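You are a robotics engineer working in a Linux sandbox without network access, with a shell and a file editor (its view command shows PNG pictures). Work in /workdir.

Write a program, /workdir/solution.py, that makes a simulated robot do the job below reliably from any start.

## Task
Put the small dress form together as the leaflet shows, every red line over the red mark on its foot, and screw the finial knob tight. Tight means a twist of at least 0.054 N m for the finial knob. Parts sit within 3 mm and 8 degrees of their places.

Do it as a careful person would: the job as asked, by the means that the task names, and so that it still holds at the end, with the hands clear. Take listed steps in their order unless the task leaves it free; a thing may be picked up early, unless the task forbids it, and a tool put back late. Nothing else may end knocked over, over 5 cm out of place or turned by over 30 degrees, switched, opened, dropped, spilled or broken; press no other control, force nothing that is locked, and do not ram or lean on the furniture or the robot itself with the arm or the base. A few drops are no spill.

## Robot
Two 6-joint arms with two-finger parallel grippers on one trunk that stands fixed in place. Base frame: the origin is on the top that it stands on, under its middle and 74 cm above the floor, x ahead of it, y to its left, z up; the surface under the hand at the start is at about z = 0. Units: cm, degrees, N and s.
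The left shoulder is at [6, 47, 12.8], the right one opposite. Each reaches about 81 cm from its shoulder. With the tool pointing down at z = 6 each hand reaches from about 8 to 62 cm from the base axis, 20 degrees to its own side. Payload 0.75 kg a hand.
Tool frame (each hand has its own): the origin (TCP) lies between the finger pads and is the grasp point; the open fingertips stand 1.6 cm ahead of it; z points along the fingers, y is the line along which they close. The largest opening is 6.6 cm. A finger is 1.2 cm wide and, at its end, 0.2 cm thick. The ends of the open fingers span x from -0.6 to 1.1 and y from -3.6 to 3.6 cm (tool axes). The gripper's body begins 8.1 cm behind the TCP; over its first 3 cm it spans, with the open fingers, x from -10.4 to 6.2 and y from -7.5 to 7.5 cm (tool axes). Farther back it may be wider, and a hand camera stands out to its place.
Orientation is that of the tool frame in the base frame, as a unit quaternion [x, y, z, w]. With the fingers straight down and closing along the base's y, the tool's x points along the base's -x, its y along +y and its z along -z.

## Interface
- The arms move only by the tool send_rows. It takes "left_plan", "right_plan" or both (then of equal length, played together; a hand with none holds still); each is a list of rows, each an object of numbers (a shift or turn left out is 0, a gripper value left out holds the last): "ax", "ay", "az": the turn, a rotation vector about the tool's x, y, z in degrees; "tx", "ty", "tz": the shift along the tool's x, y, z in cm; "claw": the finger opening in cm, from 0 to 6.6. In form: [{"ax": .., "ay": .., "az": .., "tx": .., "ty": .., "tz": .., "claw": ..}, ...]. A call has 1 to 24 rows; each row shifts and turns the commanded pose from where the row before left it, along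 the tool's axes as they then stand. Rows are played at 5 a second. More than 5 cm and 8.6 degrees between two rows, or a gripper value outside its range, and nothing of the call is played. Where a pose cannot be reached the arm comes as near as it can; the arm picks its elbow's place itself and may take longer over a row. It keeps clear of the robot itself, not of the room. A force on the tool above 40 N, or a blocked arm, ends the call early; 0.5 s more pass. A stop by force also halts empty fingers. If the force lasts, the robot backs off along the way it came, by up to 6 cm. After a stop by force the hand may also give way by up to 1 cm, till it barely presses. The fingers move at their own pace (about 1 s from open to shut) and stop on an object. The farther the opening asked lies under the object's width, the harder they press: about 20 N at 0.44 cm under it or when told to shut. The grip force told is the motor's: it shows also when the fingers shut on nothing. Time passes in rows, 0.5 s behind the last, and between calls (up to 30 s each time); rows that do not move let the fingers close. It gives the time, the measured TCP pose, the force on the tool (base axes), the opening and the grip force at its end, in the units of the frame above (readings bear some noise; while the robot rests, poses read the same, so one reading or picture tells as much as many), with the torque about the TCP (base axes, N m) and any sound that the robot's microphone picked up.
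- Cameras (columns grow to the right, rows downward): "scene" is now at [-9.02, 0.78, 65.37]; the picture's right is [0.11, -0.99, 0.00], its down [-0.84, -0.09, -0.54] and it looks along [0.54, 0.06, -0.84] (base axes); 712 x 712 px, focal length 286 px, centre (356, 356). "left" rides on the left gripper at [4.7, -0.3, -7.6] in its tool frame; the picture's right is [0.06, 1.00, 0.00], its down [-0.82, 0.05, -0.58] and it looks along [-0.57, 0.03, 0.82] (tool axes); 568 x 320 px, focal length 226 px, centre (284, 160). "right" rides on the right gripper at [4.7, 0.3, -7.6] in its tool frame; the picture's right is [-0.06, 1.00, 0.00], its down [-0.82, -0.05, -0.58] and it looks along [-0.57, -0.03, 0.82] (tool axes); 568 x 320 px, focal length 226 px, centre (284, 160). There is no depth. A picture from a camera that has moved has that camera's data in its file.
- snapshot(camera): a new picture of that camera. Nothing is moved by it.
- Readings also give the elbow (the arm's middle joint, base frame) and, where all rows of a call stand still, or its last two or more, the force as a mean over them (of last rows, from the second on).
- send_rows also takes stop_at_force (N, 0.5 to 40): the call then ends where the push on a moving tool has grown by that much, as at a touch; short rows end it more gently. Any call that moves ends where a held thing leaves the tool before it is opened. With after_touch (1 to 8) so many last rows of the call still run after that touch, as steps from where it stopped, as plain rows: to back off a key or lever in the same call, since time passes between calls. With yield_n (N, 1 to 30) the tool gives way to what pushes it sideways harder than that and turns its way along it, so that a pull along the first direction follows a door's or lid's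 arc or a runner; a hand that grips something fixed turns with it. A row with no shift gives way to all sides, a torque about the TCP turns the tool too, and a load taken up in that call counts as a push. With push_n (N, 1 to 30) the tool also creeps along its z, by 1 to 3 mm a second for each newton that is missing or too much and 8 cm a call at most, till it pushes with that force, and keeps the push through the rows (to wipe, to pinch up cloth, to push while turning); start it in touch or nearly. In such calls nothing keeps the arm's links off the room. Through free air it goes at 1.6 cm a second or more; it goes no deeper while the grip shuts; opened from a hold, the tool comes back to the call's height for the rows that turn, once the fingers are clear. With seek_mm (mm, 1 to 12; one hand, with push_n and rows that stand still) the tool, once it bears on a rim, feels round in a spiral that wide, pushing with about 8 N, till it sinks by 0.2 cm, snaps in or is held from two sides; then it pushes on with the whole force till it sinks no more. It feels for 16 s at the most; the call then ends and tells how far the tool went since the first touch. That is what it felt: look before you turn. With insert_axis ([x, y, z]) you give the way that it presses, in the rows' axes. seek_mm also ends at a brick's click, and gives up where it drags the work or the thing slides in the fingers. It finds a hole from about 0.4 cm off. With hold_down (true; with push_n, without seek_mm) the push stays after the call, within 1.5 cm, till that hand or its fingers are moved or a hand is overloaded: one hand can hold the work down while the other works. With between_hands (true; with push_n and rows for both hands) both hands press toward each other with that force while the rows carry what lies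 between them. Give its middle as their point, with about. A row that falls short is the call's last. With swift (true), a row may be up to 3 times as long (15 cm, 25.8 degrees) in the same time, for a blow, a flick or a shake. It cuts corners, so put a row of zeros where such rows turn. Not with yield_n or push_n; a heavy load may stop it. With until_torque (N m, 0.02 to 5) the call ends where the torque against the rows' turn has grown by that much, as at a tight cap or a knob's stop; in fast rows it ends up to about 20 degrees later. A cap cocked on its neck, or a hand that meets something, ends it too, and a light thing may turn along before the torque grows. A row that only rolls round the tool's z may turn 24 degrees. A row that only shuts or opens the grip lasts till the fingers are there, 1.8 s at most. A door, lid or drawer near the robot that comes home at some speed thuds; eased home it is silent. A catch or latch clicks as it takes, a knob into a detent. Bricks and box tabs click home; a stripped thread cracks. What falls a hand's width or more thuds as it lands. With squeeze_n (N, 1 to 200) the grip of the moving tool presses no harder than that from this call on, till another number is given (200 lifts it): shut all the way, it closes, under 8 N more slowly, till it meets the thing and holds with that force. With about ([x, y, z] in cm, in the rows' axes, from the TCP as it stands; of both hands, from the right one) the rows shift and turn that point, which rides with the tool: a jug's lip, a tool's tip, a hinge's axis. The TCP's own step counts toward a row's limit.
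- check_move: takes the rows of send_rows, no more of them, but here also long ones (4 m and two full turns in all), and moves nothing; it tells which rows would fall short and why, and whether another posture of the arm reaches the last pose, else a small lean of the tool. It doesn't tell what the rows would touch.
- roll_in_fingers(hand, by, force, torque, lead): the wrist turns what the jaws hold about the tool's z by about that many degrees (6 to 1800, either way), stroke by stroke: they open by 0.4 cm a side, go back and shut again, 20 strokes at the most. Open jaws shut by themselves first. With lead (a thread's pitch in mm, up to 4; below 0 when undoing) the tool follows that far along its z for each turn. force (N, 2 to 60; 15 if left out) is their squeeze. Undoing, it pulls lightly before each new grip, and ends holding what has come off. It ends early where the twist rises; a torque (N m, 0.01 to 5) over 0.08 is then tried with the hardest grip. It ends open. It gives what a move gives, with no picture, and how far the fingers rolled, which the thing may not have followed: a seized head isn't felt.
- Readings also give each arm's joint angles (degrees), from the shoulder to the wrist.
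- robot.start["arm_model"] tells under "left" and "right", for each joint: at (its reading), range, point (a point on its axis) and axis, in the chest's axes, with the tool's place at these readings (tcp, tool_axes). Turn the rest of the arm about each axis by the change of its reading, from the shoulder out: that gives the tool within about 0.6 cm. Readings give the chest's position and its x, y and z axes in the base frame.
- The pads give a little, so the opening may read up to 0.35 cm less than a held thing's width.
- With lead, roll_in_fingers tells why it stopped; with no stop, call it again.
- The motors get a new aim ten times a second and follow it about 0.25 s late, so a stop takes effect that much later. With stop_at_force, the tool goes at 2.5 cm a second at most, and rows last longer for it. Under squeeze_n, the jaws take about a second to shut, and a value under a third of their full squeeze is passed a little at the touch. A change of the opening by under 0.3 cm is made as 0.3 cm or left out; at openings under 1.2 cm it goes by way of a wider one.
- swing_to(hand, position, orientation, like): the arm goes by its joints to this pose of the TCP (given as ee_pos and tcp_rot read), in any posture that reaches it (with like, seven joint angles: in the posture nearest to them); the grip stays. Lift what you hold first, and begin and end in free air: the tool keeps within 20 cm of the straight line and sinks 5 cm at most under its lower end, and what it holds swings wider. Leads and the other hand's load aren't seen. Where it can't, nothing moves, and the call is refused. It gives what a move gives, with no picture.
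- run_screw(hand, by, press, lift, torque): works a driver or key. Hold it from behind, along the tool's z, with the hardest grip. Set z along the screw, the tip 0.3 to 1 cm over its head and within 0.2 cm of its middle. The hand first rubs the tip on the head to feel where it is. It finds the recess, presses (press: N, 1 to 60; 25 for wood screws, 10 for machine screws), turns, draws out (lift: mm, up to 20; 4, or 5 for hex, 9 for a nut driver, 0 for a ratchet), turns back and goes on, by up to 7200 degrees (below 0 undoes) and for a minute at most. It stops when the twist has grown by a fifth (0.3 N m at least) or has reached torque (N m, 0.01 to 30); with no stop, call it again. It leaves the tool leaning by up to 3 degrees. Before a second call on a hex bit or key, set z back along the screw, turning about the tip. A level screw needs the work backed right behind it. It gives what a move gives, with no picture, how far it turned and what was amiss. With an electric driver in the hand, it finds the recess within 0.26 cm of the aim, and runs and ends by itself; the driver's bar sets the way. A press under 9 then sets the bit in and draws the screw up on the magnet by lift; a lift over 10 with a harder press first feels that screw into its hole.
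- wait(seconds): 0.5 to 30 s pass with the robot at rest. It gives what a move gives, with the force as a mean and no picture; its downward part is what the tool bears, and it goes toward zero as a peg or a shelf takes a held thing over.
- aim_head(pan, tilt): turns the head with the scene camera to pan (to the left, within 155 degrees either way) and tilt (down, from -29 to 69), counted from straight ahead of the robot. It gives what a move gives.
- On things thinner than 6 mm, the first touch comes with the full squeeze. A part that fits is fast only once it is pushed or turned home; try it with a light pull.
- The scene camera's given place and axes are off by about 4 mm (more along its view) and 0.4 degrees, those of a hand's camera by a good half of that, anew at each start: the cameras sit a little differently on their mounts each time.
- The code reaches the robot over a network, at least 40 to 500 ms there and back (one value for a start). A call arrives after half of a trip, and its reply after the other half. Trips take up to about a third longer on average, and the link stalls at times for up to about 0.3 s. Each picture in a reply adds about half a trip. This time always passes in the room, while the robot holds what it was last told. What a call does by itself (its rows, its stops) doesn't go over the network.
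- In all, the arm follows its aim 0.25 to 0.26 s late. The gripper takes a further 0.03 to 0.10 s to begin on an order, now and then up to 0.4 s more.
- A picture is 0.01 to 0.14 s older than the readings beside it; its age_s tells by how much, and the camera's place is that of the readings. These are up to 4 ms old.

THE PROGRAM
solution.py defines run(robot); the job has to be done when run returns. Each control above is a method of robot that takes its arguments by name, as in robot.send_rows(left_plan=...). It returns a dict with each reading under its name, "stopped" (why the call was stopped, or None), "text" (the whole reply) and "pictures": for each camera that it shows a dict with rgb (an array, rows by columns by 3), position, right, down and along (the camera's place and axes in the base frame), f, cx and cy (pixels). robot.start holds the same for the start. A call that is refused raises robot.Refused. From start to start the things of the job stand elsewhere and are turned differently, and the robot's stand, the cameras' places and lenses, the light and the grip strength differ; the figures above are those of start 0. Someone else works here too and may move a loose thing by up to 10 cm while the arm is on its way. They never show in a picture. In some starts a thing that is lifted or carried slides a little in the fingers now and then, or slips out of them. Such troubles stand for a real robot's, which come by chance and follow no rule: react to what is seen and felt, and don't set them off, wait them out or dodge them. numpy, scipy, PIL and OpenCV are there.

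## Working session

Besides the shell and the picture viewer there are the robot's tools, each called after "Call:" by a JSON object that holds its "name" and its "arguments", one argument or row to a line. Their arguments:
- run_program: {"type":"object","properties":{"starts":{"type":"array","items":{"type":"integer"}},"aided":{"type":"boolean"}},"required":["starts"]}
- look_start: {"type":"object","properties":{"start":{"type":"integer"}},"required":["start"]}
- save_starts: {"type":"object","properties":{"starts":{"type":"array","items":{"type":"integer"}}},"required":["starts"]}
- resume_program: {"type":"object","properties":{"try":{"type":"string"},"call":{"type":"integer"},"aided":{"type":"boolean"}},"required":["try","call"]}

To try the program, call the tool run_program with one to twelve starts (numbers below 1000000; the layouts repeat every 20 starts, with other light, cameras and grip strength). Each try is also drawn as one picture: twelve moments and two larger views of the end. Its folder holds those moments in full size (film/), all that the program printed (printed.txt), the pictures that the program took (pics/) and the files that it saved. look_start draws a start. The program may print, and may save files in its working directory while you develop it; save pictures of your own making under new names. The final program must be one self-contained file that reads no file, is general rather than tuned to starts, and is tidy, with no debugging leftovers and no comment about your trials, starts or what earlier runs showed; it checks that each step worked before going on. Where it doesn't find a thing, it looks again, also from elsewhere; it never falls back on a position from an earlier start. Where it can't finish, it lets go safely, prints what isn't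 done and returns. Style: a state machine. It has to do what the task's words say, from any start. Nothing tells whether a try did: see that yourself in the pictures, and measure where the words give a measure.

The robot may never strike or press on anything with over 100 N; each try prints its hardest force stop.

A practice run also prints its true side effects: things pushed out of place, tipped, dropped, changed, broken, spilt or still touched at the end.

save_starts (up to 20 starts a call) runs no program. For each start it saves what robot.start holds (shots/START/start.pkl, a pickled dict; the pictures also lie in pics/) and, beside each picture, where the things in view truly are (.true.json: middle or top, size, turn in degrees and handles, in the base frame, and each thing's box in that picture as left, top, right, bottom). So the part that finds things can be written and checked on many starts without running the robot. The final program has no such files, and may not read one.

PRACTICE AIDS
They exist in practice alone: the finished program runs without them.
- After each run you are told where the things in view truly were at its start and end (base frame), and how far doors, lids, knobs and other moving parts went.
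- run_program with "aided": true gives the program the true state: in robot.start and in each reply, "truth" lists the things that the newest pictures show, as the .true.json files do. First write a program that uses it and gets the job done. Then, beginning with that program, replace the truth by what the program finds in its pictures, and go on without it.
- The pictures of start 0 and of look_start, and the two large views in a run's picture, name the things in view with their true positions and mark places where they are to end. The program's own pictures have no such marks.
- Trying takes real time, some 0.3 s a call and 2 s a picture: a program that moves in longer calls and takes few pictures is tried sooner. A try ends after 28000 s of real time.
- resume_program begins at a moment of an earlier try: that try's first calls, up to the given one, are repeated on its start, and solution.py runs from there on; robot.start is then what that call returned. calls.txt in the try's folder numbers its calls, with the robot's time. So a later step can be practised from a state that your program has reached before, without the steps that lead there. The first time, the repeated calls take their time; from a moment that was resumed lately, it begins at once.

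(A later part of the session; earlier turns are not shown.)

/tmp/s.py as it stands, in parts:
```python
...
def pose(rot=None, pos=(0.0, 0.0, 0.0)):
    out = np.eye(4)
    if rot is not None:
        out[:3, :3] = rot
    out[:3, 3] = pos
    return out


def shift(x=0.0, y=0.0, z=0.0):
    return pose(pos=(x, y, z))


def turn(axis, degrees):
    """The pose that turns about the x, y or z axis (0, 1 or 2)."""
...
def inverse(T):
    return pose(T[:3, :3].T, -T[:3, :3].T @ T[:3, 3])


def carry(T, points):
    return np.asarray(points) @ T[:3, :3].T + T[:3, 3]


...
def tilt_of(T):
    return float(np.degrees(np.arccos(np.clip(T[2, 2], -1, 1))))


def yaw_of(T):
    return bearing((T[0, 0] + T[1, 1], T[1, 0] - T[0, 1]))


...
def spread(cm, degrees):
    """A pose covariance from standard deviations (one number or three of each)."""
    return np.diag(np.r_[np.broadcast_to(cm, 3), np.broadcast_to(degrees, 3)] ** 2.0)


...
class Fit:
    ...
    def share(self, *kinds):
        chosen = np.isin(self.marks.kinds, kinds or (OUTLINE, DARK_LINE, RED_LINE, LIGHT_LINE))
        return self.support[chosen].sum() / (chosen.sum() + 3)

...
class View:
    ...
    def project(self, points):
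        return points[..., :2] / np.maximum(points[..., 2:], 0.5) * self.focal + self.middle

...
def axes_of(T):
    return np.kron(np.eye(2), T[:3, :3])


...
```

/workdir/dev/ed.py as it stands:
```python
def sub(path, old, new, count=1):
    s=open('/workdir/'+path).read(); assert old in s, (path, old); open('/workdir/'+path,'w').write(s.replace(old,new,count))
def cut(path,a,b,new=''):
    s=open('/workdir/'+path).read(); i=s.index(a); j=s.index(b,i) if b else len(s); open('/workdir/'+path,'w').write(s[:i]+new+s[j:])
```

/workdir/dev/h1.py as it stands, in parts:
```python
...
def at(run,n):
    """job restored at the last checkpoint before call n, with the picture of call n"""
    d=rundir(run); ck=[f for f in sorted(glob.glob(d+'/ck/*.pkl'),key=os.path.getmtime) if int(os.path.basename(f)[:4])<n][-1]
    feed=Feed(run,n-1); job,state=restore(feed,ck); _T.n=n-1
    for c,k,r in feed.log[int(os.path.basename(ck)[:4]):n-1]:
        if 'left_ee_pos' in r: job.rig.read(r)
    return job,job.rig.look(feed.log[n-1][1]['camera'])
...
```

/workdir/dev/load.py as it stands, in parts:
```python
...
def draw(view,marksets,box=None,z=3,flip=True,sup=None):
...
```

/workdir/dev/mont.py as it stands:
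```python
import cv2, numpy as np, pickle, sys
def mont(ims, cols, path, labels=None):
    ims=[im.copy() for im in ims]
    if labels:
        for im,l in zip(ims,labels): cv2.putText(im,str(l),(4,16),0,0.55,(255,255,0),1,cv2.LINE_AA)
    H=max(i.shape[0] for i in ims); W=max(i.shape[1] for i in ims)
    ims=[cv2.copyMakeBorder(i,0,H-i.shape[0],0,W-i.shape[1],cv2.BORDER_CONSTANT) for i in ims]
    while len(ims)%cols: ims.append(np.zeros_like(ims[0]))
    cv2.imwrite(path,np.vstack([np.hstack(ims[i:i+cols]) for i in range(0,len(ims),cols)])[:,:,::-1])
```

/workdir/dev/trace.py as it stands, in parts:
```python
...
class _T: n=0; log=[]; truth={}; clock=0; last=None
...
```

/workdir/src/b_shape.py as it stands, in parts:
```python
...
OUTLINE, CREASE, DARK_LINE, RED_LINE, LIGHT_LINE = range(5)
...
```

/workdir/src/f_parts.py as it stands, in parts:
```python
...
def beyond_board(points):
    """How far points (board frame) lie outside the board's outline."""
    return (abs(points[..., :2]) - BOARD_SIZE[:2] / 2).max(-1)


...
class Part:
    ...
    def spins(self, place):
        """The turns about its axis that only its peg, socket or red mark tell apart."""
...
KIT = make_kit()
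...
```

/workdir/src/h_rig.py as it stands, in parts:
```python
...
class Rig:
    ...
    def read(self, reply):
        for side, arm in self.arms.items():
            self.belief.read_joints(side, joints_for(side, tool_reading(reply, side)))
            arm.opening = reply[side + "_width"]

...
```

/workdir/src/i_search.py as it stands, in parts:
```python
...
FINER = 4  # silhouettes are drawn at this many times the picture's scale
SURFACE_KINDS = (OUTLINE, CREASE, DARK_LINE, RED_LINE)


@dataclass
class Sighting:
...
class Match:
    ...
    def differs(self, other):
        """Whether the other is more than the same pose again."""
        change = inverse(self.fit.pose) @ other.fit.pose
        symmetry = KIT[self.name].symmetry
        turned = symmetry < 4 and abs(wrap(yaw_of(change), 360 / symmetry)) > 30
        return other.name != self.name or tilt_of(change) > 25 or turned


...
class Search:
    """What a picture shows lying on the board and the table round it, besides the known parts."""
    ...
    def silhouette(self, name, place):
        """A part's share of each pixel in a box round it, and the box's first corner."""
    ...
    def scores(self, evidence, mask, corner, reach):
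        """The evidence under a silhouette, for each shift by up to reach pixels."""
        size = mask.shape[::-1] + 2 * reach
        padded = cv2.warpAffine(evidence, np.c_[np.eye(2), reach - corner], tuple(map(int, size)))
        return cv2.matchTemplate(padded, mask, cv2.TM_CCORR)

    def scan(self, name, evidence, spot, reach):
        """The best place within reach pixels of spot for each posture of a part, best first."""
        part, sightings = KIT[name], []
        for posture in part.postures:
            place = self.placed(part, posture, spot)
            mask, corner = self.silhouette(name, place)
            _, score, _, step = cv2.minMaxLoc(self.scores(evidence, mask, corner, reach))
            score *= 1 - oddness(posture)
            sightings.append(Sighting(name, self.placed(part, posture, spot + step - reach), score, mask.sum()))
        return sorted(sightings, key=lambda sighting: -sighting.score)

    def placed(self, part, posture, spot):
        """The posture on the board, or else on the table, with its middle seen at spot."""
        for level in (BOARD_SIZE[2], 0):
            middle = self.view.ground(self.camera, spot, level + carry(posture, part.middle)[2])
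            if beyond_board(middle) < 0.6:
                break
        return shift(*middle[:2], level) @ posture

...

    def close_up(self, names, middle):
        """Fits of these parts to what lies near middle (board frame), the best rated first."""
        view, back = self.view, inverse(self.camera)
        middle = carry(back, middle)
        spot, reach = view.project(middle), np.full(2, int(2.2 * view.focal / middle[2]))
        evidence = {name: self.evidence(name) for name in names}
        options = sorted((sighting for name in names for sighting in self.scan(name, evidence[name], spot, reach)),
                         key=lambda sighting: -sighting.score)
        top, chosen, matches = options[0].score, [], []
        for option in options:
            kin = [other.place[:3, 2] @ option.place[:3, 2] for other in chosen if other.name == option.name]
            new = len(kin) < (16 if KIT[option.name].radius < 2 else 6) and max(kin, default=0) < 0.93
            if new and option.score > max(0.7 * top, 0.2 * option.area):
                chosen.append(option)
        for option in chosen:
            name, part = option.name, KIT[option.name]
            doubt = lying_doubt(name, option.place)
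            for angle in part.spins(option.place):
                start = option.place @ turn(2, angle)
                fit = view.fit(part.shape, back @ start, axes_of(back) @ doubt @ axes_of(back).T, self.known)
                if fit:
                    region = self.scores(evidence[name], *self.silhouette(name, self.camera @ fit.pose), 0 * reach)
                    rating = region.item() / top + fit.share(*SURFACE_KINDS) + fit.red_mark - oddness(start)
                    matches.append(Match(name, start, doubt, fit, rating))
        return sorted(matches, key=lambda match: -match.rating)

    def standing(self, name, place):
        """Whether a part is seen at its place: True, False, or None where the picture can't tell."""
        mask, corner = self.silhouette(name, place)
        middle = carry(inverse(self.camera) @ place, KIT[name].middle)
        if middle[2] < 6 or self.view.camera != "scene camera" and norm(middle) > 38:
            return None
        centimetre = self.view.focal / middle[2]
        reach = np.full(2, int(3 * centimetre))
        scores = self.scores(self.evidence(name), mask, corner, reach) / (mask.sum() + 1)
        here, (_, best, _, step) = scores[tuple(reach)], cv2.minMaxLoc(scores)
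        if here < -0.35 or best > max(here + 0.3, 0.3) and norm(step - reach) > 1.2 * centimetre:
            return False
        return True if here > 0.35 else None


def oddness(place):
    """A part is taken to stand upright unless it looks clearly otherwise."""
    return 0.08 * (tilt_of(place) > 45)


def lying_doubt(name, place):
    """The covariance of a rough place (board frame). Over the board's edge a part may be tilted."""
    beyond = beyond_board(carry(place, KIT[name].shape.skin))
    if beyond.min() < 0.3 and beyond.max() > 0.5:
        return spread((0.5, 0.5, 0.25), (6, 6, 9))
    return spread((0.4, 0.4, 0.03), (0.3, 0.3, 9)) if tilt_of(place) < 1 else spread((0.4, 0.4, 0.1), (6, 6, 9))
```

```bash
cd /workdir; cat dev/h1.py dev/trace.py dev/x7.py dev/tr.sh dev/drop.py
```

```text
# offline harness: restore a checkpoint and pair it with recorded pictures
exec(open('/workdir/dev/load.py').read())
import contextlib, io
exec(open('/workdir/dev/trace.py').read())
def rundir(run): return glob.glob('/workdir/runs/'+run)[0]
def recorded(run):
    d=rundir(run); log=pickle.load(open(d+'/log.pkl','rb'))
    fs=[f for f in sorted(glob.glob(d+'/pics/*.png'),key=lambda f:int(os.path.basename(f).split('_')[0])) if not os.path.basename(f).startswith('000')]
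    snaps=[i+1 for i,(c,k,r) in enumerate(log) if c=='snapshot']
    return log,dict(zip(snaps,fs))
class Feed:
    class Refused(Exception): pass
    def __init__(s,run,n): s.log,s.files=recorded(run); s.i=n; s.start=s.log[n-1][2]
    def __getattr__(s,name):
        def f(**kw):
            c,k,r=s.log[s.i]; s.i+=1; assert c==name,(s.i,c,name); r=dict(r)
            if c=='snapshot': r['pictures']={k['camera']:loadpic(s.files[s.i])}
            return r
        return f
def at(run,n):
    """job restored at the last checkpoint before call n, with the picture of call n"""
    d=rundir(run); ck=[f for f in sorted(glob.glob(d+'/ck/*.pkl'),key=os.path.getmtime) if int(os.path.basename(f)[:4])<n][-1]
    feed=Feed(run,n-1); job,state=restore(feed,ck); _T.n=n-1
    for c,k,r in feed.log[int(os.path.basename(ck)[:4]):n-1]:
        if 'left_ee_pos' in r: job.rig.read(r)
    return job,job.rig.look(feed.log[n-1][1]['camera'])
def maps(s):
    v=s.view; im=(255*np.clip(v.rgb/230,0,1)**.7).astype(np.uint8); m=np.dstack([s.filled*255,s.bare*120,0*s.bare]).astype(np.uint8)
    return im,m
def ck(run,name):
    f=glob.glob(rundir(run)+f'/ck/{name}*.pkl')[0]; n=int(os.path.basename(f)[:4]); job,state=restore(Feed(run,n),f); job.rig.__dict__.setdefault('blanks',[]); return job
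# ---- development tracing (not part of the final program) ----
import pickle as _pickle, time as _time, os as _os
np.set_printoptions(precision=2, suppress=True, linewidth=200)
_COL=[(0,255,0),(255,255,0),(0,255,255),(255,0,255),(255,255,255)]
def _short(n): return {'dress form foot':'foot','turned column':'column','finial knob':'knob','dress form work board':'board','dress form leaflet':'leaflet','hem cage':'hem cage'}.get(n,n.split()[0])
class _T: n=0; log=[]; truth={}; clock=0; last=None
_call0=Rig.call
def _call(self,control,**kw):
    _T.n+=1
    r=_call0(self,control,**kw)
    _T.last=r
    if 'clock' in r: _T.clock=r['clock']
    for t in r.get('truth',[]) or []: _T.truth[_short(t['name'])]=t
    _T.log.append((control,kw,{k:v for k,v in r.items() if k!='pictures'}))
    txt=r.get('text','')
    if r.get('stopped') or control in('roll_in_fingers',) or 'sound' in r or 'short' in txt: print(f'  [{_T.n}] {control} ->',r.get('stopped'),'|',' '.join(l for l in txt.split('\n') if not l.startswith(('left_','right_','chest','head','clock')))[:500])
    return r
Rig.call=_call
def say(*a): print(f'[{_T.n} {_T.clock:.0f}s]',*a,flush=True)
_snap0=Rig.snapshot
def _snap(self,camera):
    v=_snap0(self,camera); v.n=_T.n; v.drawn=[]; return v
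Rig.snapshot=_snap
def _overlay(view,name,fit):
    _os.makedirs('ov',exist_ok=True)
    view.drawn.append(fit); H,W=view.rgb.shape[:2]
    uv=np.vstack([view.project(f.marks.points) for f in view.drawn]); c=(uv.min(0)+uv.max(0))/2; r=max((uv.max(0)-uv.min(0)).max()/2+12,45)
    z=440/(2*r); M=np.array([[z,0,220-z*c[0]],[0,z,220-z*c[1]]])
    im=cv2.warpAffine((255*np.clip(view.rgb/230,0,1)**.7).astype(np.uint8),M,(440,440),flags=cv2.INTER_CUBIC)
    for f in view.drawn:
        for p,k,s in zip(view.project(f.marks.points)*z+M[:,2],f.marks.kinds,f.support):
            cv2.circle(im,(int(round(p[0])),int(round(p[1]))),1,_COL[k] if s>.3 else (255,0,0),-1)
    if not view.camera.startswith('scene'): im=np.ascontiguousarray(im[::-1,::-1])
    cv2.putText(im,f'{view.n} {view.camera[0]} {name} {fit.share():.2f}',(4,16),0,.55,(255,255,0),1,cv2.LINE_AA)
    cv2.imwrite(f'ov/{view.n:04d}.jpg',im[:,:,::-1])
_match0=Rig.match
def _match(self,view,name):
    before=self.belief.place(name,view.camera); fit=_match0(self,view,name)
    if fit is None: print(f'  [{view.n}] {view.camera[0]} {name} not in view'); return fit
    cam=self.belief.place(view.camera)
    print(f'  [{view.n}] {view.camera[0]} {name} n={len(fit.support)} share={fit.share():.2f} moved={offset(cam@fit.pose,cam@before)}')
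    _overlay(view,name,fit); return fit
Rig.match=_match
_drive0=Arm.drive
def _drive(self,path,*a,**k):
    _drive0(self,path,*a,**k)
    if TRACE_MOVES: print(f'  [{_T.n}] {self.side[0]} drive {len(path)} dq={self.joints-path[-1]} miss={offset(tool_at(self.side,self.joints),tool_at(self.side,path[-1]))[:3]} F={_T.last[self.side+"_contact_force"]}')
Arm.drive=_drive
TRACE_MOVES=False
def true_pose(t):
    return shift(t['centre'][0],t['centre'][1],t['foot_top_z'][0])@turn(2,t['yaw'])
def dump_log(robot): _pickle.dump(_T.log,open('log.pkl','wb'))
def _wrap_states():
    for st in State:
        nm=st.name.lower()
        if hasattr(Job,nm):
            def f(self,_f=getattr(Job,nm),_n=st.name):
                t0=_time.process_time(); r=_f(self); m=self.move; extra=''
                if _n=='CHOOSE' and r is State.REACH: extra=f'{m.name} {m.arm.side} way={m.pinch.way} fits={m.fits} from {self.belief.place(m.name)[:2,3]} tilt {tilt_of(self.belief.place(m.name)):.0f} to {m.target[:2,3]} tilt {tilt_of(m.target):.0f} hand tilt {180-tilt_of(self.belief.place(m.name)@m.grip):.0f}/{180-tilt_of(m.target@m.grip):.0f}'
                if _n in('ALIGN','INSERT','RELEASE'): extra=f'{m.name} astray {self.astray(m.name)} sd {np.sqrt(np.diag(self.belief.expect(m.name,KIT[m.name].carrier)[1]))} F={_T.last.get(m.arm.side+"_contact_force")}'+(f' true {_T.truth[m.name]["centre"]} yaw {_T.truth[m.name]["yaw"]} tilt {_T.truth[m.name]["tilt"]}' if m.name in _T.truth else '')
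                if _n in('SCREW','TIGHTEN','INSPECT','STRAIGHTEN'): extra=f'gap {self.astray("knob")[2]:.2f} free {np.mean(self.free_twists or [0]):.3f} twisted {np.array([self.twisted(n) for n in ORDER[2:7]]).round(1)} true {[int(wrap(_T.truth[n]["yaw"]-_T.truth["foot"]["yaw"],360/min(KIT[n].symmetry,4 if n!="knob" else 1))) for n in ORDER[1:] if n in _T.truth and "foot" in _T.truth]}'
                if _n=='GRASP': extra=f'{m.name} w={m.arm.opening} inhand {offset(self.belief.values[m.name],inverse(m.grip))[:3]}'
                say(_n,'->',r.name,extra,f'cpu {_time.process_time()-t0:.1f}'); return r
            setattr(Job,nm,f)
_wrap_states()
_extra0=Job.extra_twist
def _extra(self):
    t=_extra0(self); say(f'  extra twist {t:.3f} at {self.builder.joints[5]:.0f} w={self.builder.opening}'); return t
Job.extra_twist=_extra
def _pack(job,state):
    rig=job.rig; d={}
    def conv(v):
        if isinstance(v,Arm): return ('arm',v.side)
        if isinstance(v,Move): return ('move',{k:conv(x) for k,x in v.__dict__.items()})
        if isinstance(v,Pinch): return ('pinch',[(n,i) for n in KIT for i,p in enumerate(KIT[n].pinches) if p is v][0])
        if isinstance(v,State): return ('state',v.name)
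        return ('raw',v)
    return dict(state=state.name,belief=rig.belief.__dict__,arms={s:{k:v for k,v in a.__dict__.items() if k!='rig'} for s,a in rig.arms.items()},
        rig={k:v for k,v in rig.__dict__.items() if k not in('robot','belief','arms')},job={k:conv(v) for k,v in job.__dict__.items() if k not in('rig','belief')},n=_T.n,truth=_T.truth)
def checkpoint(job,state):
    _os.makedirs('ck',exist_ok=True); _pickle.dump(_pack(job,state),open(f'ck/{_T.n:04d}_{state.name}.pkl','wb'))
def restore(robot,path):
    d=_pickle.load(open(path,'rb')); class_=type('R',(),{}); fake=class_(); fake.start=_pickle.load(open('/workdir/shots/0/start.pkl','rb'))
    job=Job(fake); rig=job.rig; rig.robot=robot; rig.belief.__dict__.update(d['belief']); rig.__dict__.update(d['rig'])
    for s,a in d['arms'].items(): rig.arms[s].__dict__.update(a)
    def conv(t):
        k,v=t
        if k=='arm': return rig.arms[v]
        if k=='move': return Move(**{a:conv(x) for a,x in v.items()})
        if k=='pinch': return KIT[v[0]].pinches[v[1]]
        if k=='state': return State[v]
        return v
    for k,t in d['job'].items(): setattr(job,k,conv(t))
    _T.n=d['n']; _T.truth=d['truth']; _T.last=robot.start
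    return job,State[d['state']]
MAX_CALLS=1300
def _drive_states(job,state):
    n0=_T.n
    while state is not State.DONE and _T.n<n0+MAX_CALLS:
        checkpoint(job,state)
        state=job.step(state)
RESUME=None
def _examine_log(f=Search.close_up):
    def g(self,names,middle):
        ms=f(self,names,middle)
        if ms:
            m=ms[0]; lead=m.rating-max((o.rating for o in ms if m.differs(o)),default=0); P=self.camera@m.fit.pose
            print(f'  [{self.view.n}] {self.view.camera[0]} close-up {m.name} share {m.fit.share(*SURFACE_KINDS):.2f} lead {lead:.2f} red {m.fit.red_mark:.2f} tilt {tilt_of(P):.0f}'); _overlay(self.view,m.name,m.fit)
        else: print(f'  [{self.view.n}] close-up nothing')
        return ms
    Search.close_up=g
_examine_log()
def _vs_truth(job):
    out=[]
    for n in ORDER:
        if n in job.rig.found and n in _T.truth and job.belief.parents[n]=='board':
            T=job.belief.place(n); t=_T.truth[n]; out.append(f"{n[:4]} d{norm(carry(T,KIT[n].middle)[:2]-t['centre'][:2]):.1f} t{tilt_of(T):.0f}/{t['tilt']}"+(f" y{wrap(yaw_of(T)-t['yaw'],360/KIT[n].symmetry):.0f}" if n not in('neck','knob') and t['tilt']<45 else ''))
    return ' | '.join(out)
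_choose1=Job.choose
def _choose2(self):
    first=self.site is None and not self.rig.rough and not self.rig.missing
    if first: say('KNOWN',_vs_truth(self))
    return _choose1(self)
Job.choose=_choose2
def run(robot):
    import sys,contextlib,io,traceback
    if not RESUME: _pickle.dump(robot.start,open('start.pkl','wb'))
    job,state=restore(robot,RESUME) if RESUME else (Job(robot),State.WAKE)
    with open('trace.txt','w',buffering=1) as f, contextlib.redirect_stdout(f):
        try: _drive_states(job,state); job.report()
        except Exception: traceback.print_exc(file=f)
    lines=open('trace.txt').read().split('\n'); notes=[l[:110] for l in lines if l and not l.startswith(('[','  ['))]
    print('\n'.join(notes[-8:])); say('built',len(job.rig.built)); dump_log(robot)
#!/bin/bash
# usage: tr.sh RUN [lo hi] : states only, or everything between two call numbers
f=$(ls -d /workdir/runs/$1)/trace.txt
if [ -z "$2" ]; then grep -v '^  \[[0-9]*\] [lrs] ' $f | grep -v 'CHOOSE -> EXAMINE\|EXAMINE -> CHOOSE\|REACH -> GRASP\|ALIGN -> INSERT\|INSERT -> RELEASE\|SCREW -> SCREW\|extra twist' | sed 's/ sd \[[^]]*\]//; s/ F=None//; s/ cpu 0\.[0-9]//' | cut -c1-${W:-170}
else awk -v lo=$2 -v hi=$3 '{ if (match($0,/\[[0-9]+/)) { n=substr($0,RSTART+1,RLENGTH-1)+0 } if (n>=lo && n<=hi) print }' $f | cut -c1-${W:-260}; fi
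# dev only: opens the fingers once per part while it is carried, to practise the recovery
MAX_CALLS=2000
_DROPS=set(ORDER[1:]); _rng=np.random.default_rng()
_send0=Arm.send
def _send(self,rows,**o):
    if self.held in _DROPS and len(rows)>11 and 'tx' in rows[0] and _rng.random()<0.7:
        _DROPS.discard(self.held); k=int(_rng.integers(4,len(rows)-4)); rows=[dict(r) for r in rows[:k+3]]
        rows[k]['claw']=6.6
        _send0(self,rows); z=self.tool[2,3]; self.rig.call('wait',seconds=1); self.claw(0); self.command=None
        say('  DROPPED',self.held,f'from z={z:.0f}'); _T.dropped=self.held
        raise Trouble('practice drop')
    return _send0(self,rows,**o)
Arm.send=_send
_survey0=Job.survey
def _survey(self):
    r=_survey0(self); n=getattr(_T,'dropped',None)
    if n and n in _T.truth: t=_T.truth[n]; say('  LANDED',n,t['centre'],'tilt',t['tilt'],'yaw',t['yaw']); _T.dropped=None
    return r
Job.survey=_survey
```

```bash
cd /workdir; W=200 dev/tr.sh 022_start234 325 420 | head -90
```

```text
  [325] send_rows -> stopped in row 21 (right hand): the held thing left the tool; the commanded pose is now the measured one | right joints allow a turn about the tool's z of: [260.0, -80.0] heard: t
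ALIGN: the right arm was stopped in row 21 (right hand): the held thing left the tool; the commanded pose is now the measured one
[327 653s] RECOVER -> CHECK_FORM  cpu 0.0
  [332] r shoulder n=168 share=0.25 moved=[-0.06 -0.24 -0.38  1.4  -0.63 -4.59]
  [334] r shoulder n=170 share=0.15 moved=[-0.16  0.53  0.35  1.95 -1.4   4.62]
  [336] r bust n=172 share=0.73 moved=[-0.03  0.01 -0.01  0.02  0.02 -0.51]
  [338] r bust n=182 share=0.74 moved=[-0.01  0.01 -0.01  0.   -0.    0.07]
[338 672s] CHECK_FORM -> SURVEY  cpu 0.4
[340 677s] SURVEY -> CHOOSE  cpu 0.6
[340 677s] CHOOSE -> EXAMINE  cpu 0.0
  [342] r close-up shoulder share 0.51 lead 0.03 red 0.00 tilt 107
  [345] r close-up shoulder share 0.40 lead 0.05 red 0.09 tilt 0
  [347] r close-up shoulder share 0.40 lead 0.16 red 0.00 tilt 120
[347 697s] EXAMINE -> CHOOSE  cpu 1.2
[347 697s] CHOOSE -> SURVEY  cpu 0.0
[349 703s] SURVEY -> CHOOSE  cpu 0.5
[349 703s] CHOOSE -> EXAMINE  cpu 0.0
  [351] r close-up shoulder share 0.44 lead 0.03 red 0.00 tilt 0
  [354] r close-up shoulder share 0.40 lead 0.20 red 0.15 tilt 0
  [356] r close-up shoulder share 0.43 lead 0.05 red 0.00 tilt 0
[356 724s] EXAMINE -> CHOOSE  cpu 1.2
[356 724s] CHOOSE -> REACH shoulder right way=0 fits=False from [ 28.49 -21.05] tilt 0 to [22.64  4.36] tilt 0 hand tilt 15/15 cpu 0.2
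  [360] r shoulder n=218 share=0.16 moved=[ 0.16 -0.14  0.03  0.37 -0.13  1.14]
REACH: the shoulder is not where it was
[362 738s] RECOVER -> CHECK_FORM  cpu 0.0
  [366] r shoulder n=179 share=0.25 moved=[ 0.06 -0.49 -0.11  0.73  1.28  0.23]
  [368] r shoulder n=149 share=0.20 moved=[-0.2   0.02 -0.68 -1.41  1.39  0.32]
  [370] r bust n=182 share=0.75 moved=[-0.01  0.02 -0.01 -0.01  0.   -0.08]
  [372] r bust n=182 share=0.72 moved=[ 0.    0.01 -0.    0.01 -0.02  0.03]
[372 755s] CHECK_FORM -> SURVEY  cpu 0.4
[374 760s] SURVEY -> CHOOSE  cpu 0.5
[374 760s] CHOOSE -> EXAMINE  cpu 0.0
  [376] r close-up shoulder share 0.54 lead 0.00 red 0.00 tilt 105
  [379] r close-up shoulder share 0.40 lead 0.03 red 0.13 tilt 0
  [381] r close-up shoulder share 0.37 lead 0.04 red 0.00 tilt 117
[381 780s] EXAMINE -> CHOOSE  cpu 1.2
[381 780s] CHOOSE -> SURVEY  cpu 0.0
[383 786s] SURVEY -> CHOOSE  cpu 0.6
[383 786s] CHOOSE -> EXAMINE  cpu 0.0
  [385] r close-up shoulder share 0.41 lead 0.01 red 0.00 tilt 0
  [388] r close-up shoulder share 0.42 lead 0.21 red 0.21 tilt 0
  [390] r close-up shoulder share 0.37 lead 0.09 red 0.00 tilt 121
[390 807s] EXAMINE -> CHOOSE  cpu 1.3
[390 807s] CHOOSE -> REACH shoulder right way=0 fits=True from [ 28.48 -21.15] tilt 0 to [ 27.8  -13.36] tilt 0 hand tilt 15/15 cpu 0.0
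  [394] r shoulder n=214 share=0.16 moved=[-0.01  0.01  0.    0.08 -0.18 -1.82]
REACH: the shoulder is not where it was
[396 824s] RECOVER -> CHECK_FORM  cpu 0.0
  [401] r shoulder n=177 share=0.24 moved=[ 0.04 -0.57 -0.    3.16 -0.4  -5.48]
  [403] r shoulder n=175 share=0.25 moved=[ 0.02 -0.45 -0.14  2.71  0.06 -3.1 ]
  [405] r bust n=177 share=0.73 moved=[-0.    0.01 -0.01 -0.   -0.01  0.09]
  [407] r bust n=181 share=0.73 moved=[-0.02  0.03 -0.01  0.   -0.02 -0.04]
[407 844s] CHECK_FORM -> SURVEY  cpu 0.4
[409 849s] SURVEY -> CHOOSE  cpu 0.5
[409 849s] CHOOSE -> EXAMINE  cpu 0.0
  [411] r close-up shoulder share 0.43 lead 0.02 red 0.00 tilt 0
  [414] r close-up shoulder share 0.41 lead 0.02 red 0.08 tilt 0
  [416] r close-up shoulder share 0.42 lead 0.09 red 0.00 tilt 110
[416 870s] EXAMINE -> CHOOSE  cpu 1.3
[416 870s] CHOOSE -> SURVEY  cpu 0.0
[418 876s] SURVEY -> CHOOSE  cpu 0.6
[418 876s] CHOOSE -> EXAMINE  cpu 0.0
  [420] r close-up shoulder share 0.44 lead 0.03 red 0.00 tilt 0
```

```bash
cd /workdir; cat src/b_shape.py; cat dev/load.py dev/see.py
```

```text
# ----------------------------------------------------------------------------
# Shapes: surfaces, edges and painted lines that a camera can be matched to
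# ----------------------------------------------------------------------------

OUTLINE, CREASE, DARK_LINE, RED_LINE, LIGHT_LINE = range(5)
ANGLES = np.radians(np.arange(0, 360, 5.0))
LAYER = 0.05


def ring(radius, z):
    return np.stack([radius * np.cos(ANGLES), radius * np.sin(ANGLES), z + 0 * ANGLES], -1)


def between(a, b, count):
    """Evenly spread points that keep off both ends."""
    t = (np.arange(count)[:, None] + 0.5) / count
    return np.asarray(a) * (1 - t) + np.asarray(b) * t


class Shape:
    """A body round its z axis, which stands on z = 0 and faces -y."""

    def __init__(self, height):
        self.height = height
        self.pairs = np.zeros((0, 4, 3))  # neighbours on the surface: point, normal, point, normal
        self.lines = np.zeros((0, 3, 3))  # point, tangent, surface normal (0 for a wire)
        self.line_kinds = np.zeros(0, int)
        self.radii = np.zeros((int(np.ceil(height / LAYER)), len(ANGLES)))
        self.layers = (np.arange(len(self.radii)) + 0.5) * LAYER

    def add_pairs(self, p1, n1, p2, n2):
        new = np.stack(np.broadcast_arrays(p1, n1, p2, n2), -2).reshape(-1, 4, 3)
        self.pairs = np.concatenate([self.pairs, new])

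    def add_line(self, points, normals, kind):
        tangents = unit(np.gradient(points, axis=0))
        new = np.stack(np.broadcast_arrays(points, tangents, normals), -2)
        self.lines = np.concatenate([self.lines, new])
        self.line_kinds = np.r_[self.line_kinds, [kind] * len(new)]

    def add_solid(self, *runs):
        """Runs of rings from the bottom up. Each is smooth, with an edge where two meet."""
        runs = [np.array(run) for run in runs]
        below = -UP
        for run in runs:
            around = np.roll(run, -1, 1) - np.roll(run, 1, 1)
            normals = unit(np.cross(around, np.gradient(run, axis=0)))
            self.add_pairs(run[0], below, run[0], normals[0])
            self.add_pairs(run[:-1], normals[:-1], run[1:], normals[1:])
            self.add_pairs(run[1:-1], normals[1:-1],
                           np.roll(run, 1, 1)[1:-1], np.roll(normals, 1, 1)[1:-1])
            below = normals[-1]
        self.add_pairs(runs[-1][-1], below, runs[-1][-1], UP)
        rings = np.concatenate(runs)
        radii = [np.interp(ANGLES, np.arctan2(r[:, 1], r[:, 0]), norm(r[:, :2]), period=2 * np.pi)
                 for r in rings]
        layered = [np.interp(self.layers, rings[:, 0, 2], column, 0, 0) for column in np.transpose(radii)]
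        self.radii = np.maximum(self.radii, np.transpose(layered))

    def add_lathe(self, *runs):
        """Runs of (radius, z), turned round the axis."""
        solid = []
        for run in map(np.array, runs):
            legs = [np.linspace(a, b, 2 + int(norm(b - a) / 0.25), endpoint=False) for a, b in zip(run, run[1:])]
            solid.append([ring(r, z) for r, z in np.concatenate([*legs, run[-1:]])])
        self.add_solid(*solid)

    def add_peg(self, half, z0, z1, chamfer):
        inner, z = half - chamfer, z1 - chamfer
        for quarter in range(4):
            rot = turn(2, 90 * quarter)[:3, :3]
            side, beside, slope = rot[:, 0], rot[:, 1], unit(rot[:, 0] + UP)
            for a, b, n1, n2 in (((half, half, z0), (half, half, z), side, beside),
                                 ((half, -half, z0), (half, half, z0), UP, side),
                                 ((half, -half, z), (half, half, z), side, slope),
                                 ((inner, -inner, z1), (inner, inner, z1), slope, UP)):
                points = between(a, b, 6) @ rot.T
                self.add_pairs(points, n1, points, n2)
        within = (self.layers > z0) & (self.layers < z1)
        halves = half - np.maximum(self.layers[within, None] - z, 0)
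        self.radii[within] = halves / np.maximum(abs(np.cos(ANGLES)), abs(np.sin(ANGLES)))

    def add_socket(self, half, z, facing):
        """The rim of a square hole in the level face at z that looks up (1) or down (-1)."""
        for quarter in range(4):
            rot = turn(2, 90 * quarter)[:3, :3]
            points = between((half, -half, z), (half, half, z), 8) @ rot.T
            self.add_pairs(points, facing * UP, points, unit(facing * UP - 0.1 * rot[:, 0]))

    def depth(self, points):
        """How far points lie inside, measured toward the axis; negative outside."""
        layer = np.floor(points[..., 2] / LAYER).astype(int)
        sector = np.rint(np.arctan2(points[..., 1], points[..., 0]) / ANGLES[1]).astype(int)
        radius = self.radii[np.clip(layer, 0, len(self.radii) - 1), sector % len(ANGLES)]
        ends = np.minimum(points[..., 2], self.height - points[..., 2])
        return np.minimum(radius - np.hypot(points[..., 0], points[..., 1]), ends)

    @cached_property
    def skin(self):
        """Points all over the surface, about 1 cm apart."""
        points = np.concatenate([self.pairs[:, 0], self.lines[:, 0]])
        return points[np.unique(np.floor(points) @ (1, 64, 4096), return_index=True)[1]]

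    @cached_property
    def hoops(self):
        """Level cuts through the solid body, from the bottom up."""
        solid = np.flatnonzero(self.radii[:, 0])
        layers = np.linspace(solid[0], solid[-1], 2 + len(solid) // 7).astype(int)
        return np.array([ring(self.radii[k], self.layers[k])[::3] for k in layers])

    def resting(self, tilt):
        """The pose in which it lies tilted on z = 0, its middle over the origin."""
        place = turn(0, tilt) @ shift(z=-self.height / 2)
        return shift(z=-carry(place, np.r_[self.pairs[:, 0], self.lines[:, 0]])[:, 2].min()) @ place

    @cached_property
    def centre_heights(self):
        """How high its centre of mass is when it lies tilted about x, for each whole degree."""
        centre = UP * np.average(self.layers, weights=(self.radii ** 2).sum(1))
        return np.array([carry(self.resting(tilt), centre)[2] for tilt in range(360)])

    @cached_property
    def rests(self):
        """The tilts about x at which it stays lying, upright first."""
        lowest = np.min([np.roll(self.centre_heights, k) for k in range(-8, 9)], axis=0)
        return np.flatnonzero(self.centre_heights <= lowest)

    @cached_property
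    def tipping(self):
        """The least tilt about x at which it falls over."""
        return min((np.diff(heights) < 0).argmax() for heights in (self.centre_heights, self.centre_heights[::-1]))

    @cached_property
    def drums(self):
        """Upright elliptic drums (half axes, bottom, top) that enclose the body."""
        points = np.concatenate([self.pairs[:, 0], self.lines[:, 0]])
        cuts = np.linspace(0, self.height, 2 + int(self.height / 1.2))
        bands = [(points[abs(points[:, 2] - (low + high) / 2) <= (high - low) / 2 + 1e-6], low, high)
                 for low, high in zip(cuts, cuts[1:])]
        return np.array([(*np.maximum(abs(band[:, :2]).max(0), 0.85), low, high)
                         for band, low, high in bands])

    def distance(self, points):
        """Roughly how far points (own frame) are from the body."""
        a, b, low, high = self.drums.T
        x, y, z = points[..., :1], points[..., 1:2], points[..., 2:]
        radial = np.hypot(x, y) * (1 - 1 / np.maximum(np.hypot(x / a, y / b), 1e-6))
        axial = np.maximum(low - z, z - high)
        outside = np.hypot(np.maximum(radial, 0), np.maximum(axial, 0))
        return (outside + np.minimum(np.maximum(radial, axial), 0)).min(-1)

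    def hides(self, points, eye):
        """Which points (own frame) lie behind the body as seen from eye."""
        reach = np.hypot(self.radii.max(), self.height / 2)
        rays = unit(eye - points)
        to_middle = UP * self.height / 2 - points
        middle = (to_middle * rays).sum(1)
        half_chord = np.sqrt(np.maximum(reach ** 2 - norm(to_middle) ** 2 + middle ** 2, 0))
        near, far = np.maximum(middle - half_chord, 0.15), middle + half_chord
        test = (half_chord > 0) & (far > near)
        steps = np.linspace(near[test], far[test], 32).T
        hidden = np.zeros(len(points), bool)
        marched = points[test, None] + steps[..., None] * rays[test, None]
        hidden[test] = (self.depth(marched) > 0.04).any(1)
        return hidden

    def edges(self, eye):
        """Edge points that face eye: points, normals of their planes of sight, kinds."""
        p1, n1, p2, n2 = self.pairs.transpose(1, 0, 2)
        f1, f2 = ((eye - p1) * n1).sum(1), ((eye - p2) * n2).sum(1)
        rim = f1 * f2 < 0
        t = (f1[rim] / (f1[rim] - f2[rim]))[:, None]
        rim_points = p1[rim] * (1 - t) + p2[rim] * t
        rim_normals = unit(n1[rim] * (1 - t) + n2[rim] * t)
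        fold = (f1 > 0) & (f2 > 0) & (p1 == p2).all(1)
        points, tangents, normals = self.lines.transpose(1, 0, 2)
        seen = (unit(eye - points) * normals).sum(1) >= 0.3 * norm(normals)
        inner = np.concatenate([p1[fold], points[seen]])
        along = np.concatenate([np.cross(n1[fold], n2[fold]), tangents[seen]])
        kinds = np.r_[[OUTLINE] * rim.sum(), [CREASE] * fold.sum(), self.line_kinds[seen]]
        return (np.concatenate([rim_points, inner]),
                np.concatenate([rim_normals, unit(np.cross(along, eye - inner))]), kinds.astype(int))

import glob, json, pickle, os, sys, time
for _f in sorted(glob.glob('/workdir/src/[a-y]_*.py')): exec(compile(open(_f).read(), _f, 'exec'))
sys.path.insert(0,'/workdir/dev')
from mont import mont
np.set_printoptions(precision=2, suppress=True, linewidth=200)
def loadpic(path):
    p=json.load(open(path[:-4]+'.json')); p['rgb']=cv2.imread(path)[:,:,::-1].copy(); return p
COL=[(0,255,0),(255,255,0),(0,255,255),(255,0,255),(255,255,255)]
def draw(view,marksets,box=None,z=3,flip=True,sup=None):
    H,W=view.rgb.shape[:2]
    if box is None:
        uv=np.vstack([view.project(m.points) for m in marksets]); lo=uv.min(0)-12; hi=uv.max(0)+12
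        box=(int(max(lo[0],0)),int(max(lo[1],0)),int(min(hi[0],W)),int(min(hi[1],H)))
    if z>20: z=z/max(box[2]-box[0],box[3]-box[1])
    im=(255*np.clip(view.rgb[box[1]:box[3],box[0]:box[2]]/255.,0,1)**0.7).astype(np.uint8)
    im=cv2.resize(im,None,fx=z,fy=z,interpolation=cv2.INTER_CUBIC)
    for j,m in enumerate(marksets):
        for i,(p,k) in enumerate(zip((view.project(m.points)-box[:2]+.5)*z-.5,m.kinds)):
            c=COL[k] if sup is None or sup[j][i]>0.3 else (255,0,0)
            cv2.circle(im,(int(round(p[0])),int(round(p[1]))),1,c,-1)
    return np.ascontiguousarray(im[::-1,::-1]) if flip else im
def short(n): return {'dress form foot':'foot','turned column':'column','hem cage':'cage','finial knob':'knob','dress form work board':'board','dress form leaflet':'leaflet'}.get(n,n.split()[0])
def truth_of(start):
    tr={}
    for f in sorted(glob.glob(f'/workdir/shots/{start}/pics/*.true.json')):
        j=json.load(open(f))
        for t in (j if isinstance(j,list) else j['things']): tr[short(t['name'])]=t
    return tr
# usage: see.py RUN n1 n2 ... : raw pictures with the covered mask and believed parts
exec(open('/workdir/dev/h1.py').read())
os.chdir('/tmp'); run=sys.argv[1]; ims=[]
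for n in map(int,sys.argv[2:]):
    job,v=at(run,n); im=(255*np.clip(v.rgb/230,0,1)**.7).astype(np.uint8); z=1 if v.camera[0]=='s' else 1.22
    im=cv2.resize(im,None,fx=z,fy=z,interpolation=cv2.INTER_CUBIC)
    cs=cv2.findContours(cv2.resize(v.covered,im.shape[1::-1],interpolation=cv2.INTER_NEAREST),cv2.RETR_LIST,cv2.CHAIN_APPROX_NONE)[0]; cv2.drawContours(im,cs,-1,(255,0,0),1)
    im=np.ascontiguousarray(im[::-1,::-1]) if v.camera[0]!='s' else im[170:560,10:703].copy()
    cv2.putText(im,f'{n} {v.camera}',(4,16),0,.55,(255,255,0),1,cv2.LINE_AA); ims.append(im)
mont(ims,2,'/workdir/pics/a.png')
```

```bash
cd /workdir; cat > /tmp/e1.py <<'E'
exec(open('/workdir/dev/ed.py').read())
p='src/i_search.py'
cut(p,'    def scan(self, name, evidence, spot, reach):','    def placed(self','''    def scan(self, name, evidence, spot, reach, postures=None):
        """The best place within reach pixels of spot for each posture of a part, best first."""
        part, sightings = KIT[name], []
        for posture in postures or part.postures:
            place = self.placed(part, posture, spot)
            mask, corner = self.silhouette(name, place)
            _, score, _, step = cv2.minMaxLoc(self.scores(evidence, mask, corner, reach))
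            score *= 1 - oddness(posture)
            sightings.append(Sighting(name, self.placed(part, posture, spot + step - reach), score, mask.sum()))
        return sorted(sightings, key=lambda sighting: -sighting.score)

''')
cut(p,'    def close_up(self, names, middle):','    def standing(self','''    def close_up(self, names, middle):
        """Fits of these parts to what lies near middle (board frame), the best rated first."""
        view, back = self.view, inverse(self.camera)
        middle = carry(back, middle)
        spot, reach = view.project(middle), np.full(2, int(2.2 * view.focal / middle[2]))
        evidence = {name: self.evidence(name) for name in names}
        options = sorted((sighting for name in names for sighting in self.scan(name, evidence[name], spot, reach)),
                         key=lambda sighting: -sighting.score)
        top, chosen, matches = options[0].score, [], []

        def match(option, doubt):
            name, part = option.name, KIT[option.name]
            for angle in part.spins(option.place):
                start = option.place @ turn(2, angle)
                fit = view.fit(part.shape, back @ start, axes_of(back) @ doubt @ axes_of(back).T, self.known)
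                if fit:
                    region = self.scores(evidence[name], *self.silhouette(name, self.camera @ fit.pose), 0 * reach)
                    rating = region.item() / top + fit.share(*SURFACE_KINDS) + fit.red_mark - oddness(start)
                    matches.append(Match(name, start, doubt, fit, rating))
            matches.sort(key=lambda match: -match.rating)

        for option in options:
            kin = [other.place[:3, 2] @ option.place[:3, 2] for other in chosen if other.name == option.name]
            new = len(kin) < (16 if KIT[option.name].radius < 2 else 6) and max(kin, default=0) < 0.93
            if new and option.score > max(0.7 * top, 0.2 * option.area):
                chosen.append(option)
                match(option, lying_doubt(option.name, option.place))
        if matches and matches[0].fit.share(*SURFACE_KINDS) < 0.6:
            for option in chosen[:4]:
                postures = propped(option.name, option.place)
                for other in self.scan(option.name, evidence[option.name], spot, reach, postures)[:4]:
                    match(other, PROPPED)
        return matches

''')
sub(p,'''def lying_doubt(name, place):
    """The covariance of a rough place (board frame). Over the board's edge a part may be tilted."""
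    beyond = beyond_board(carry(place, KIT[name].shape.skin))
    if beyond.min() < 0.3 and beyond.max() > 0.5:
        return spread((0.5, 0.5, 0.25), (6, 6, 9))
''','''def propped(name, place):
    """The postures near this place's in which a part may lean on something."""
    part = KIT[name]
    rots = [turn(2, azimuth) @ turn(0, tilt) @ turn(2, yaw - azimuth) @ pose(place[:3, :3]) @ shift(*-part.middle)
            for azimuth in range(0, 360, 45) for tilt in (13, 27) for yaw in (-15, 0, 15)]
    return [shift(z=-carry(rot, part.shape.skin)[:, 2].min()) @ rot for rot in rots]


def lying_doubt(name, place):
    """The covariance of a rough place (board frame). Over the board's edge a part may be tilted."""
    beyond = beyond_board(carry(place, KIT[name].shape.skin))
    if beyond.min() < 0.3 and beyond.max() > 0.5:
        return PROPPED
''')
sub(p,'''SURFACE_KINDS = (OUTLINE, CREASE, DARK_LINE, RED_LINE)
''','''SURFACE_KINDS = (OUTLINE, CREASE, DARK_LINE, RED_LINE)
PROPPED = spread((0.5, 0.5, 0.25), (6, 6, 9))  # the doubt of a part that does not lie flat
''')
E
python /tmp/e1.py
cat > /tmp/t1.py <<'E'
exec(open('/workdir/dev/h1.py').read())
os.chdir('/tmp')
ims=[]
for n in (342,345,347,351,354,356,376,379,381):
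    job,v=at('022_start234',n); rig=job.rig; b=job.belief
    name='shoulder'
    middle=carry(inverse(b.place('board')),(28.7,-21.1,3.8))
    t0=time.time()
    with contextlib.redirect_stdout(io.StringIO()): ms=Search(rig,v,rig.found-{name}).close_up({name},middle)
    m=ms[0]; lead=m.rating-max((o.rating for o in ms if m.differs(o)),default=0)
    P=b.place(v.camera)@m.fit.pose
    print(n,f'share {m.fit.share(*SURFACE_KINDS):.2f} lead {lead:.2f} tilt {tilt_of(P):.0f} yaw {yaw_of(P):.0f}',carry(P,KIT[name].middle),f'{time.time()-t0:.1f}s')
    ims.append(draw(v,[m.fit.marks],z=300,sup=[m.fit.support]))
print(_T.truth['shoulder'])
mont(ims,5,'/workdir/pics/a.png')
E
python /tmp/t1.py
```

```text
342 share 0.69 lead 0.27 tilt 14 yaw 141 [ 29.03 -20.89   3.79] 1.1s
345 share 0.75 lead 0.43 tilt 13 yaw 141 [ 29.   -20.94   3.8 ] 1.0s
347 share 0.68 lead 0.36 tilt 14 yaw 141 [ 28.97 -20.85   3.75] 0.9s
351 share 0.66 lead 0.25 tilt 14 yaw 140 [ 29.01 -20.92   3.81] 0.9s
354 share 0.76 lead 0.42 tilt 13 yaw 141 [ 29.   -20.93   3.8 ] 1.0s
356 share 0.69 lead 0.39 tilt 14 yaw 140 [ 28.99 -20.9    3.79] 1.0s
376 share 0.68 lead 0.24 tilt 14 yaw 140 [ 29.01 -20.91   3.8 ] 0.9s
379 share 0.74 lead 0.43 tilt 13 yaw 141 [ 28.99 -20.94   3.78] 1.0s
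381 share 0.61 lead 0.33 tilt 15 yaw 141 [ 28.98 -20.9    3.8 ] 0.9s
{'name': 'shoulder section', 'centre': [28.7, -21.1, 3.8], 'size': [8.5, 5.1, 4.6], 'yaw': 141.0, 'tilt': 14, 'foot_top_z': [0.5, 7.1]}
```

```bash
cd /workdir; W=190 dev/tr.sh 022_start221 | grep -v 'RECOVER ->\|CHECK_FORM ->\|SURVEY ->' | head -70
```

```text
[10 12s] WAKE -> SURVEY  cpu 1.0
[31 69s] KNOWN foot d0.2 t0/0 y0 | colu d0.2 t0/0 y1 | hem  d0.1 t0/0 y-1 | hip d0.1 t0/0 y0 | wais d0.1 t0/0 y1 | bust d0.5 t0/0 y-0 | shou d0.3 t0/0 y0 | neck d0.0 t0/0 | knob d0.2 t0/0
[31 69s] CHOOSE -> REACH foot right way=0 fits=False from [40.35 -1.73] tilt 0 to [ 30.82 -16.13] tilt 0 hand tilt 15/15
[41 85s] GRASP -> SLIDE foot w=1.18 inhand [ 0.12 -0.    0.08]
[49 107s] SLIDE -> CHOOSE 
[49 107s] CHOOSE -> REACH column right way=0 fits=True from [ 22.96 -11.81] tilt 0 to [ 30.85 -16.09] tilt 0 hand tilt 0/0
[63 128s] GRASP -> ALIGN column w=1.09 inhand [ 0.01 -0.01  0.  ]
[92 166s] RELEASE -> CHOOSE column astray [-0.03 -0.01  0.02 -0.17 -0.04 -0.31] true [31.0, -16.2, 6.4] yaw -68.0 tilt 0
[92 166s] CHOOSE -> REACH hem cage right way=0 fits=True from [25.89  0.57] tilt 0 to [ 30.89 -16.04] tilt 0 hand tilt 0/0
[104 188s] GRASP -> ALIGN hem cage w=5.07 inhand [-0.07 -0.03 -0.03]
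[124 216s] RELEASE -> CHOOSE hem cage astray [-0.04 -0.01  0.01  0.07  0.37  0.08] true [31.0, -16.1, 7.0] yaw 21.0 tilt 0
[124 216s] CHOOSE -> REACH hip right way=0 fits=True from [ 48.57 -24.23] tilt 0 to [ 30.89 -16.04] tilt 0 hand tilt 0/0
[134 233s] GRASP -> ALIGN hip w=1.12 inhand [-0.13  0.   -0.28]
[153 263s] RELEASE -> CHOOSE hip astray [-0.    0.   -0.03  0.07  0.02  0.66] true [31.0, -16.3, 11.7] yaw -158.0 tilt 0
[153 263s] CHOOSE -> REACH waist left way=0 fits=False from [38.37 34.01] tilt 0 to [26.08  1.52] tilt 0 hand tilt 0/0
[167 288s] GRASP -> SET_DOWN waist w=1.09 inhand [-0.02 -0.02 -0.06]
[178 309s] SET_DOWN -> CHOOSE 
[178 309s] CHOOSE -> REACH waist right way=0 fits=True from [26.11  1.6 ] tilt 0 to [ 30.87 -16.08] tilt 0 hand tilt 0/0
[191 332s] GRASP -> ALIGN waist w=1.09 inhand [-0.06  0.02  0.08]
[209 360s] RELEASE -> CHOOSE waist astray [ 0.01 -0.   -0.    0.15 -0.28  0.05] true [31.0, -16.2, 15.4] yaw -158.0 tilt 0
[209 360s] CHOOSE -> REACH bust left way=0 fits=False from [46.93 10.1 ] tilt 0 to [25.76  1.55] tilt 0 hand tilt 0/0
[225 387s] GRASP -> SET_DOWN bust w=1.12 inhand [-0.04 -0.01 -0.18]
[237 413s] SET_DOWN -> CHOOSE 
[237 413s] CHOOSE -> REACH bust right way=0 fits=True from [25.71  1.72] tilt 0 to [ 30.86 -16.07] tilt 0 hand tilt 0/0
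[253 441s] GRASP -> ALIGN bust w=1.12 inhand [-0.02 -0.06  0.08]
[272 474s] RELEASE -> CHOOSE bust astray [ 0.02 -0.01 -0.01 -0.    0.2   0.28] true [30.9, -15.8, 19.2] yaw -158.0 tilt 0
[272 474s] CHOOSE -> REACH shoulder right way=0 fits=True from [ 21.82 -25.99] tilt 0 to [ 30.88 -16.04] tilt 0 hand tilt 0/0
[284 500s] GRASP -> ALIGN shoulder w=1.09 inhand [0.07 0.   0.03]
ALIGN: the other hand finds no view of the form
[294 520s] CHOOSE -> ALIGN 
ALIGN: the other hand finds no view of the form
[302 534s] CHOOSE -> ALIGN 
ALIGN: the other hand finds no view of the form
[310 547s] CHOOSE -> ALIGN 
ALIGN: the other hand finds no view of the form
[318 560s] CHOOSE -> ALIGN 
ALIGN: the other hand finds no view of the form
[326 574s] CHOOSE -> ALIGN 
ALIGN: the other hand finds no view of the form
[334 587s] CHOOSE -> SET_DOWN 
[344 606s] SET_DOWN -> CHOOSE 
[344 606s] CHOOSE -> REACH shoulder right way=0 fits=True from [26.21  1.44] tilt 0 to [ 30.86 -16.08] tilt 0 hand tilt 0/0
[353 619s] GRASP -> ALIGN shoulder w=1.09 inhand [-0.04  0.01 -0.17]
[371 648s] RELEASE -> CHOOSE shoulder astray [ 0.02 -0.    0.01 -0.05 -0.15 -0.15] true [30.9, -16.0, 23.0] yaw -158.0 tilt 0
[371 648s] CHOOSE -> REACH neck left way=0 fits=False from [36.86 22.03] tilt 0 to [23.48  1.83] tilt 0 hand tilt 0/0 cpu 1.1
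[385 674s] GRASP -> SET_DOWN neck w=2.52 inhand [ 0.07 -0.01 -0.17]
[396 697s] SET_DOWN -> CHOOSE 
[396 697s] CHOOSE -> REACH neck right way=0 fits=True from [23.48  1.92] tilt 0 to [ 30.83 -16.1 ] tilt 0 hand tilt 0/0
[413 727s] GRASP -> READ_SOCKET neck w=2.49 inhand [-0.    0.   -0.28]
[419 749s] READ_SOCKET -> ALIGN 
[436 773s] RELEASE -> CHOOSE neck astray [-0.01 -0.    0.    0.01 -0.   -0.  ] true [31.0, -16.2, 25.7] yaw -68.0 tilt 0
[436 773s] CHOOSE -> REACH knob right way=0 fits=True from [ 40.49 -37.71] tilt 0 to [ 30.85 -16.08] tilt 0 hand tilt 0/0
[448 794s] GRASP -> ALIGN knob w=2.58 inhand [-0.03 -0.02 -0.11]
[460 813s] INSERT -> SCREW knob astray [-0.03 -0.    0.59 -0.17 -0.87  0.23] true [31.2, -16.1, 28.1] yaw 76.0 tilt 1
[542 957s] SCREW -> TIGHTEN gap -0.03 free 0.024 twisted [ -3.2  -6.6 -12.1 -16.  -19.7] true [-6, -10, -11, -17, -22, -27, -34, -158]
[561 984s] TIGHTEN -> INSPECT gap -0.06 free 0.024 twisted [ -3.4  -6.6 -11.8 -15.5 -19.6] true [0, 2, 0, -4, -8, -12, -13, -139]
[563 988s] INSPECT -> STRAIGHTEN gap -0.05 free 0.024 twisted [  2.5  -0.7  -3.8  -7.8 -11.9] true [0, 2, 0, -4, -8, -12, -13, -139]
[580 1011s] STRAIGHTEN -> INSPECT gap -0.04 free 0.024 twisted [ 4.   1.1 -0.9 -0.4  0.5] true [1, 4, 1, -1, -1, 0, -2, -128] cpu 1.1
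[582 1013s] INSPECT -> LEAVE gap -0.04 free 0.024 twisted [ 4.   1.1 -0.6 -0.3  0.2] true [1, 4, 1, -1, -1, 0, -2, -128]
[585 1025s] LEAVE -> DONE 
Done: the form is put together and its knob is tight.
```

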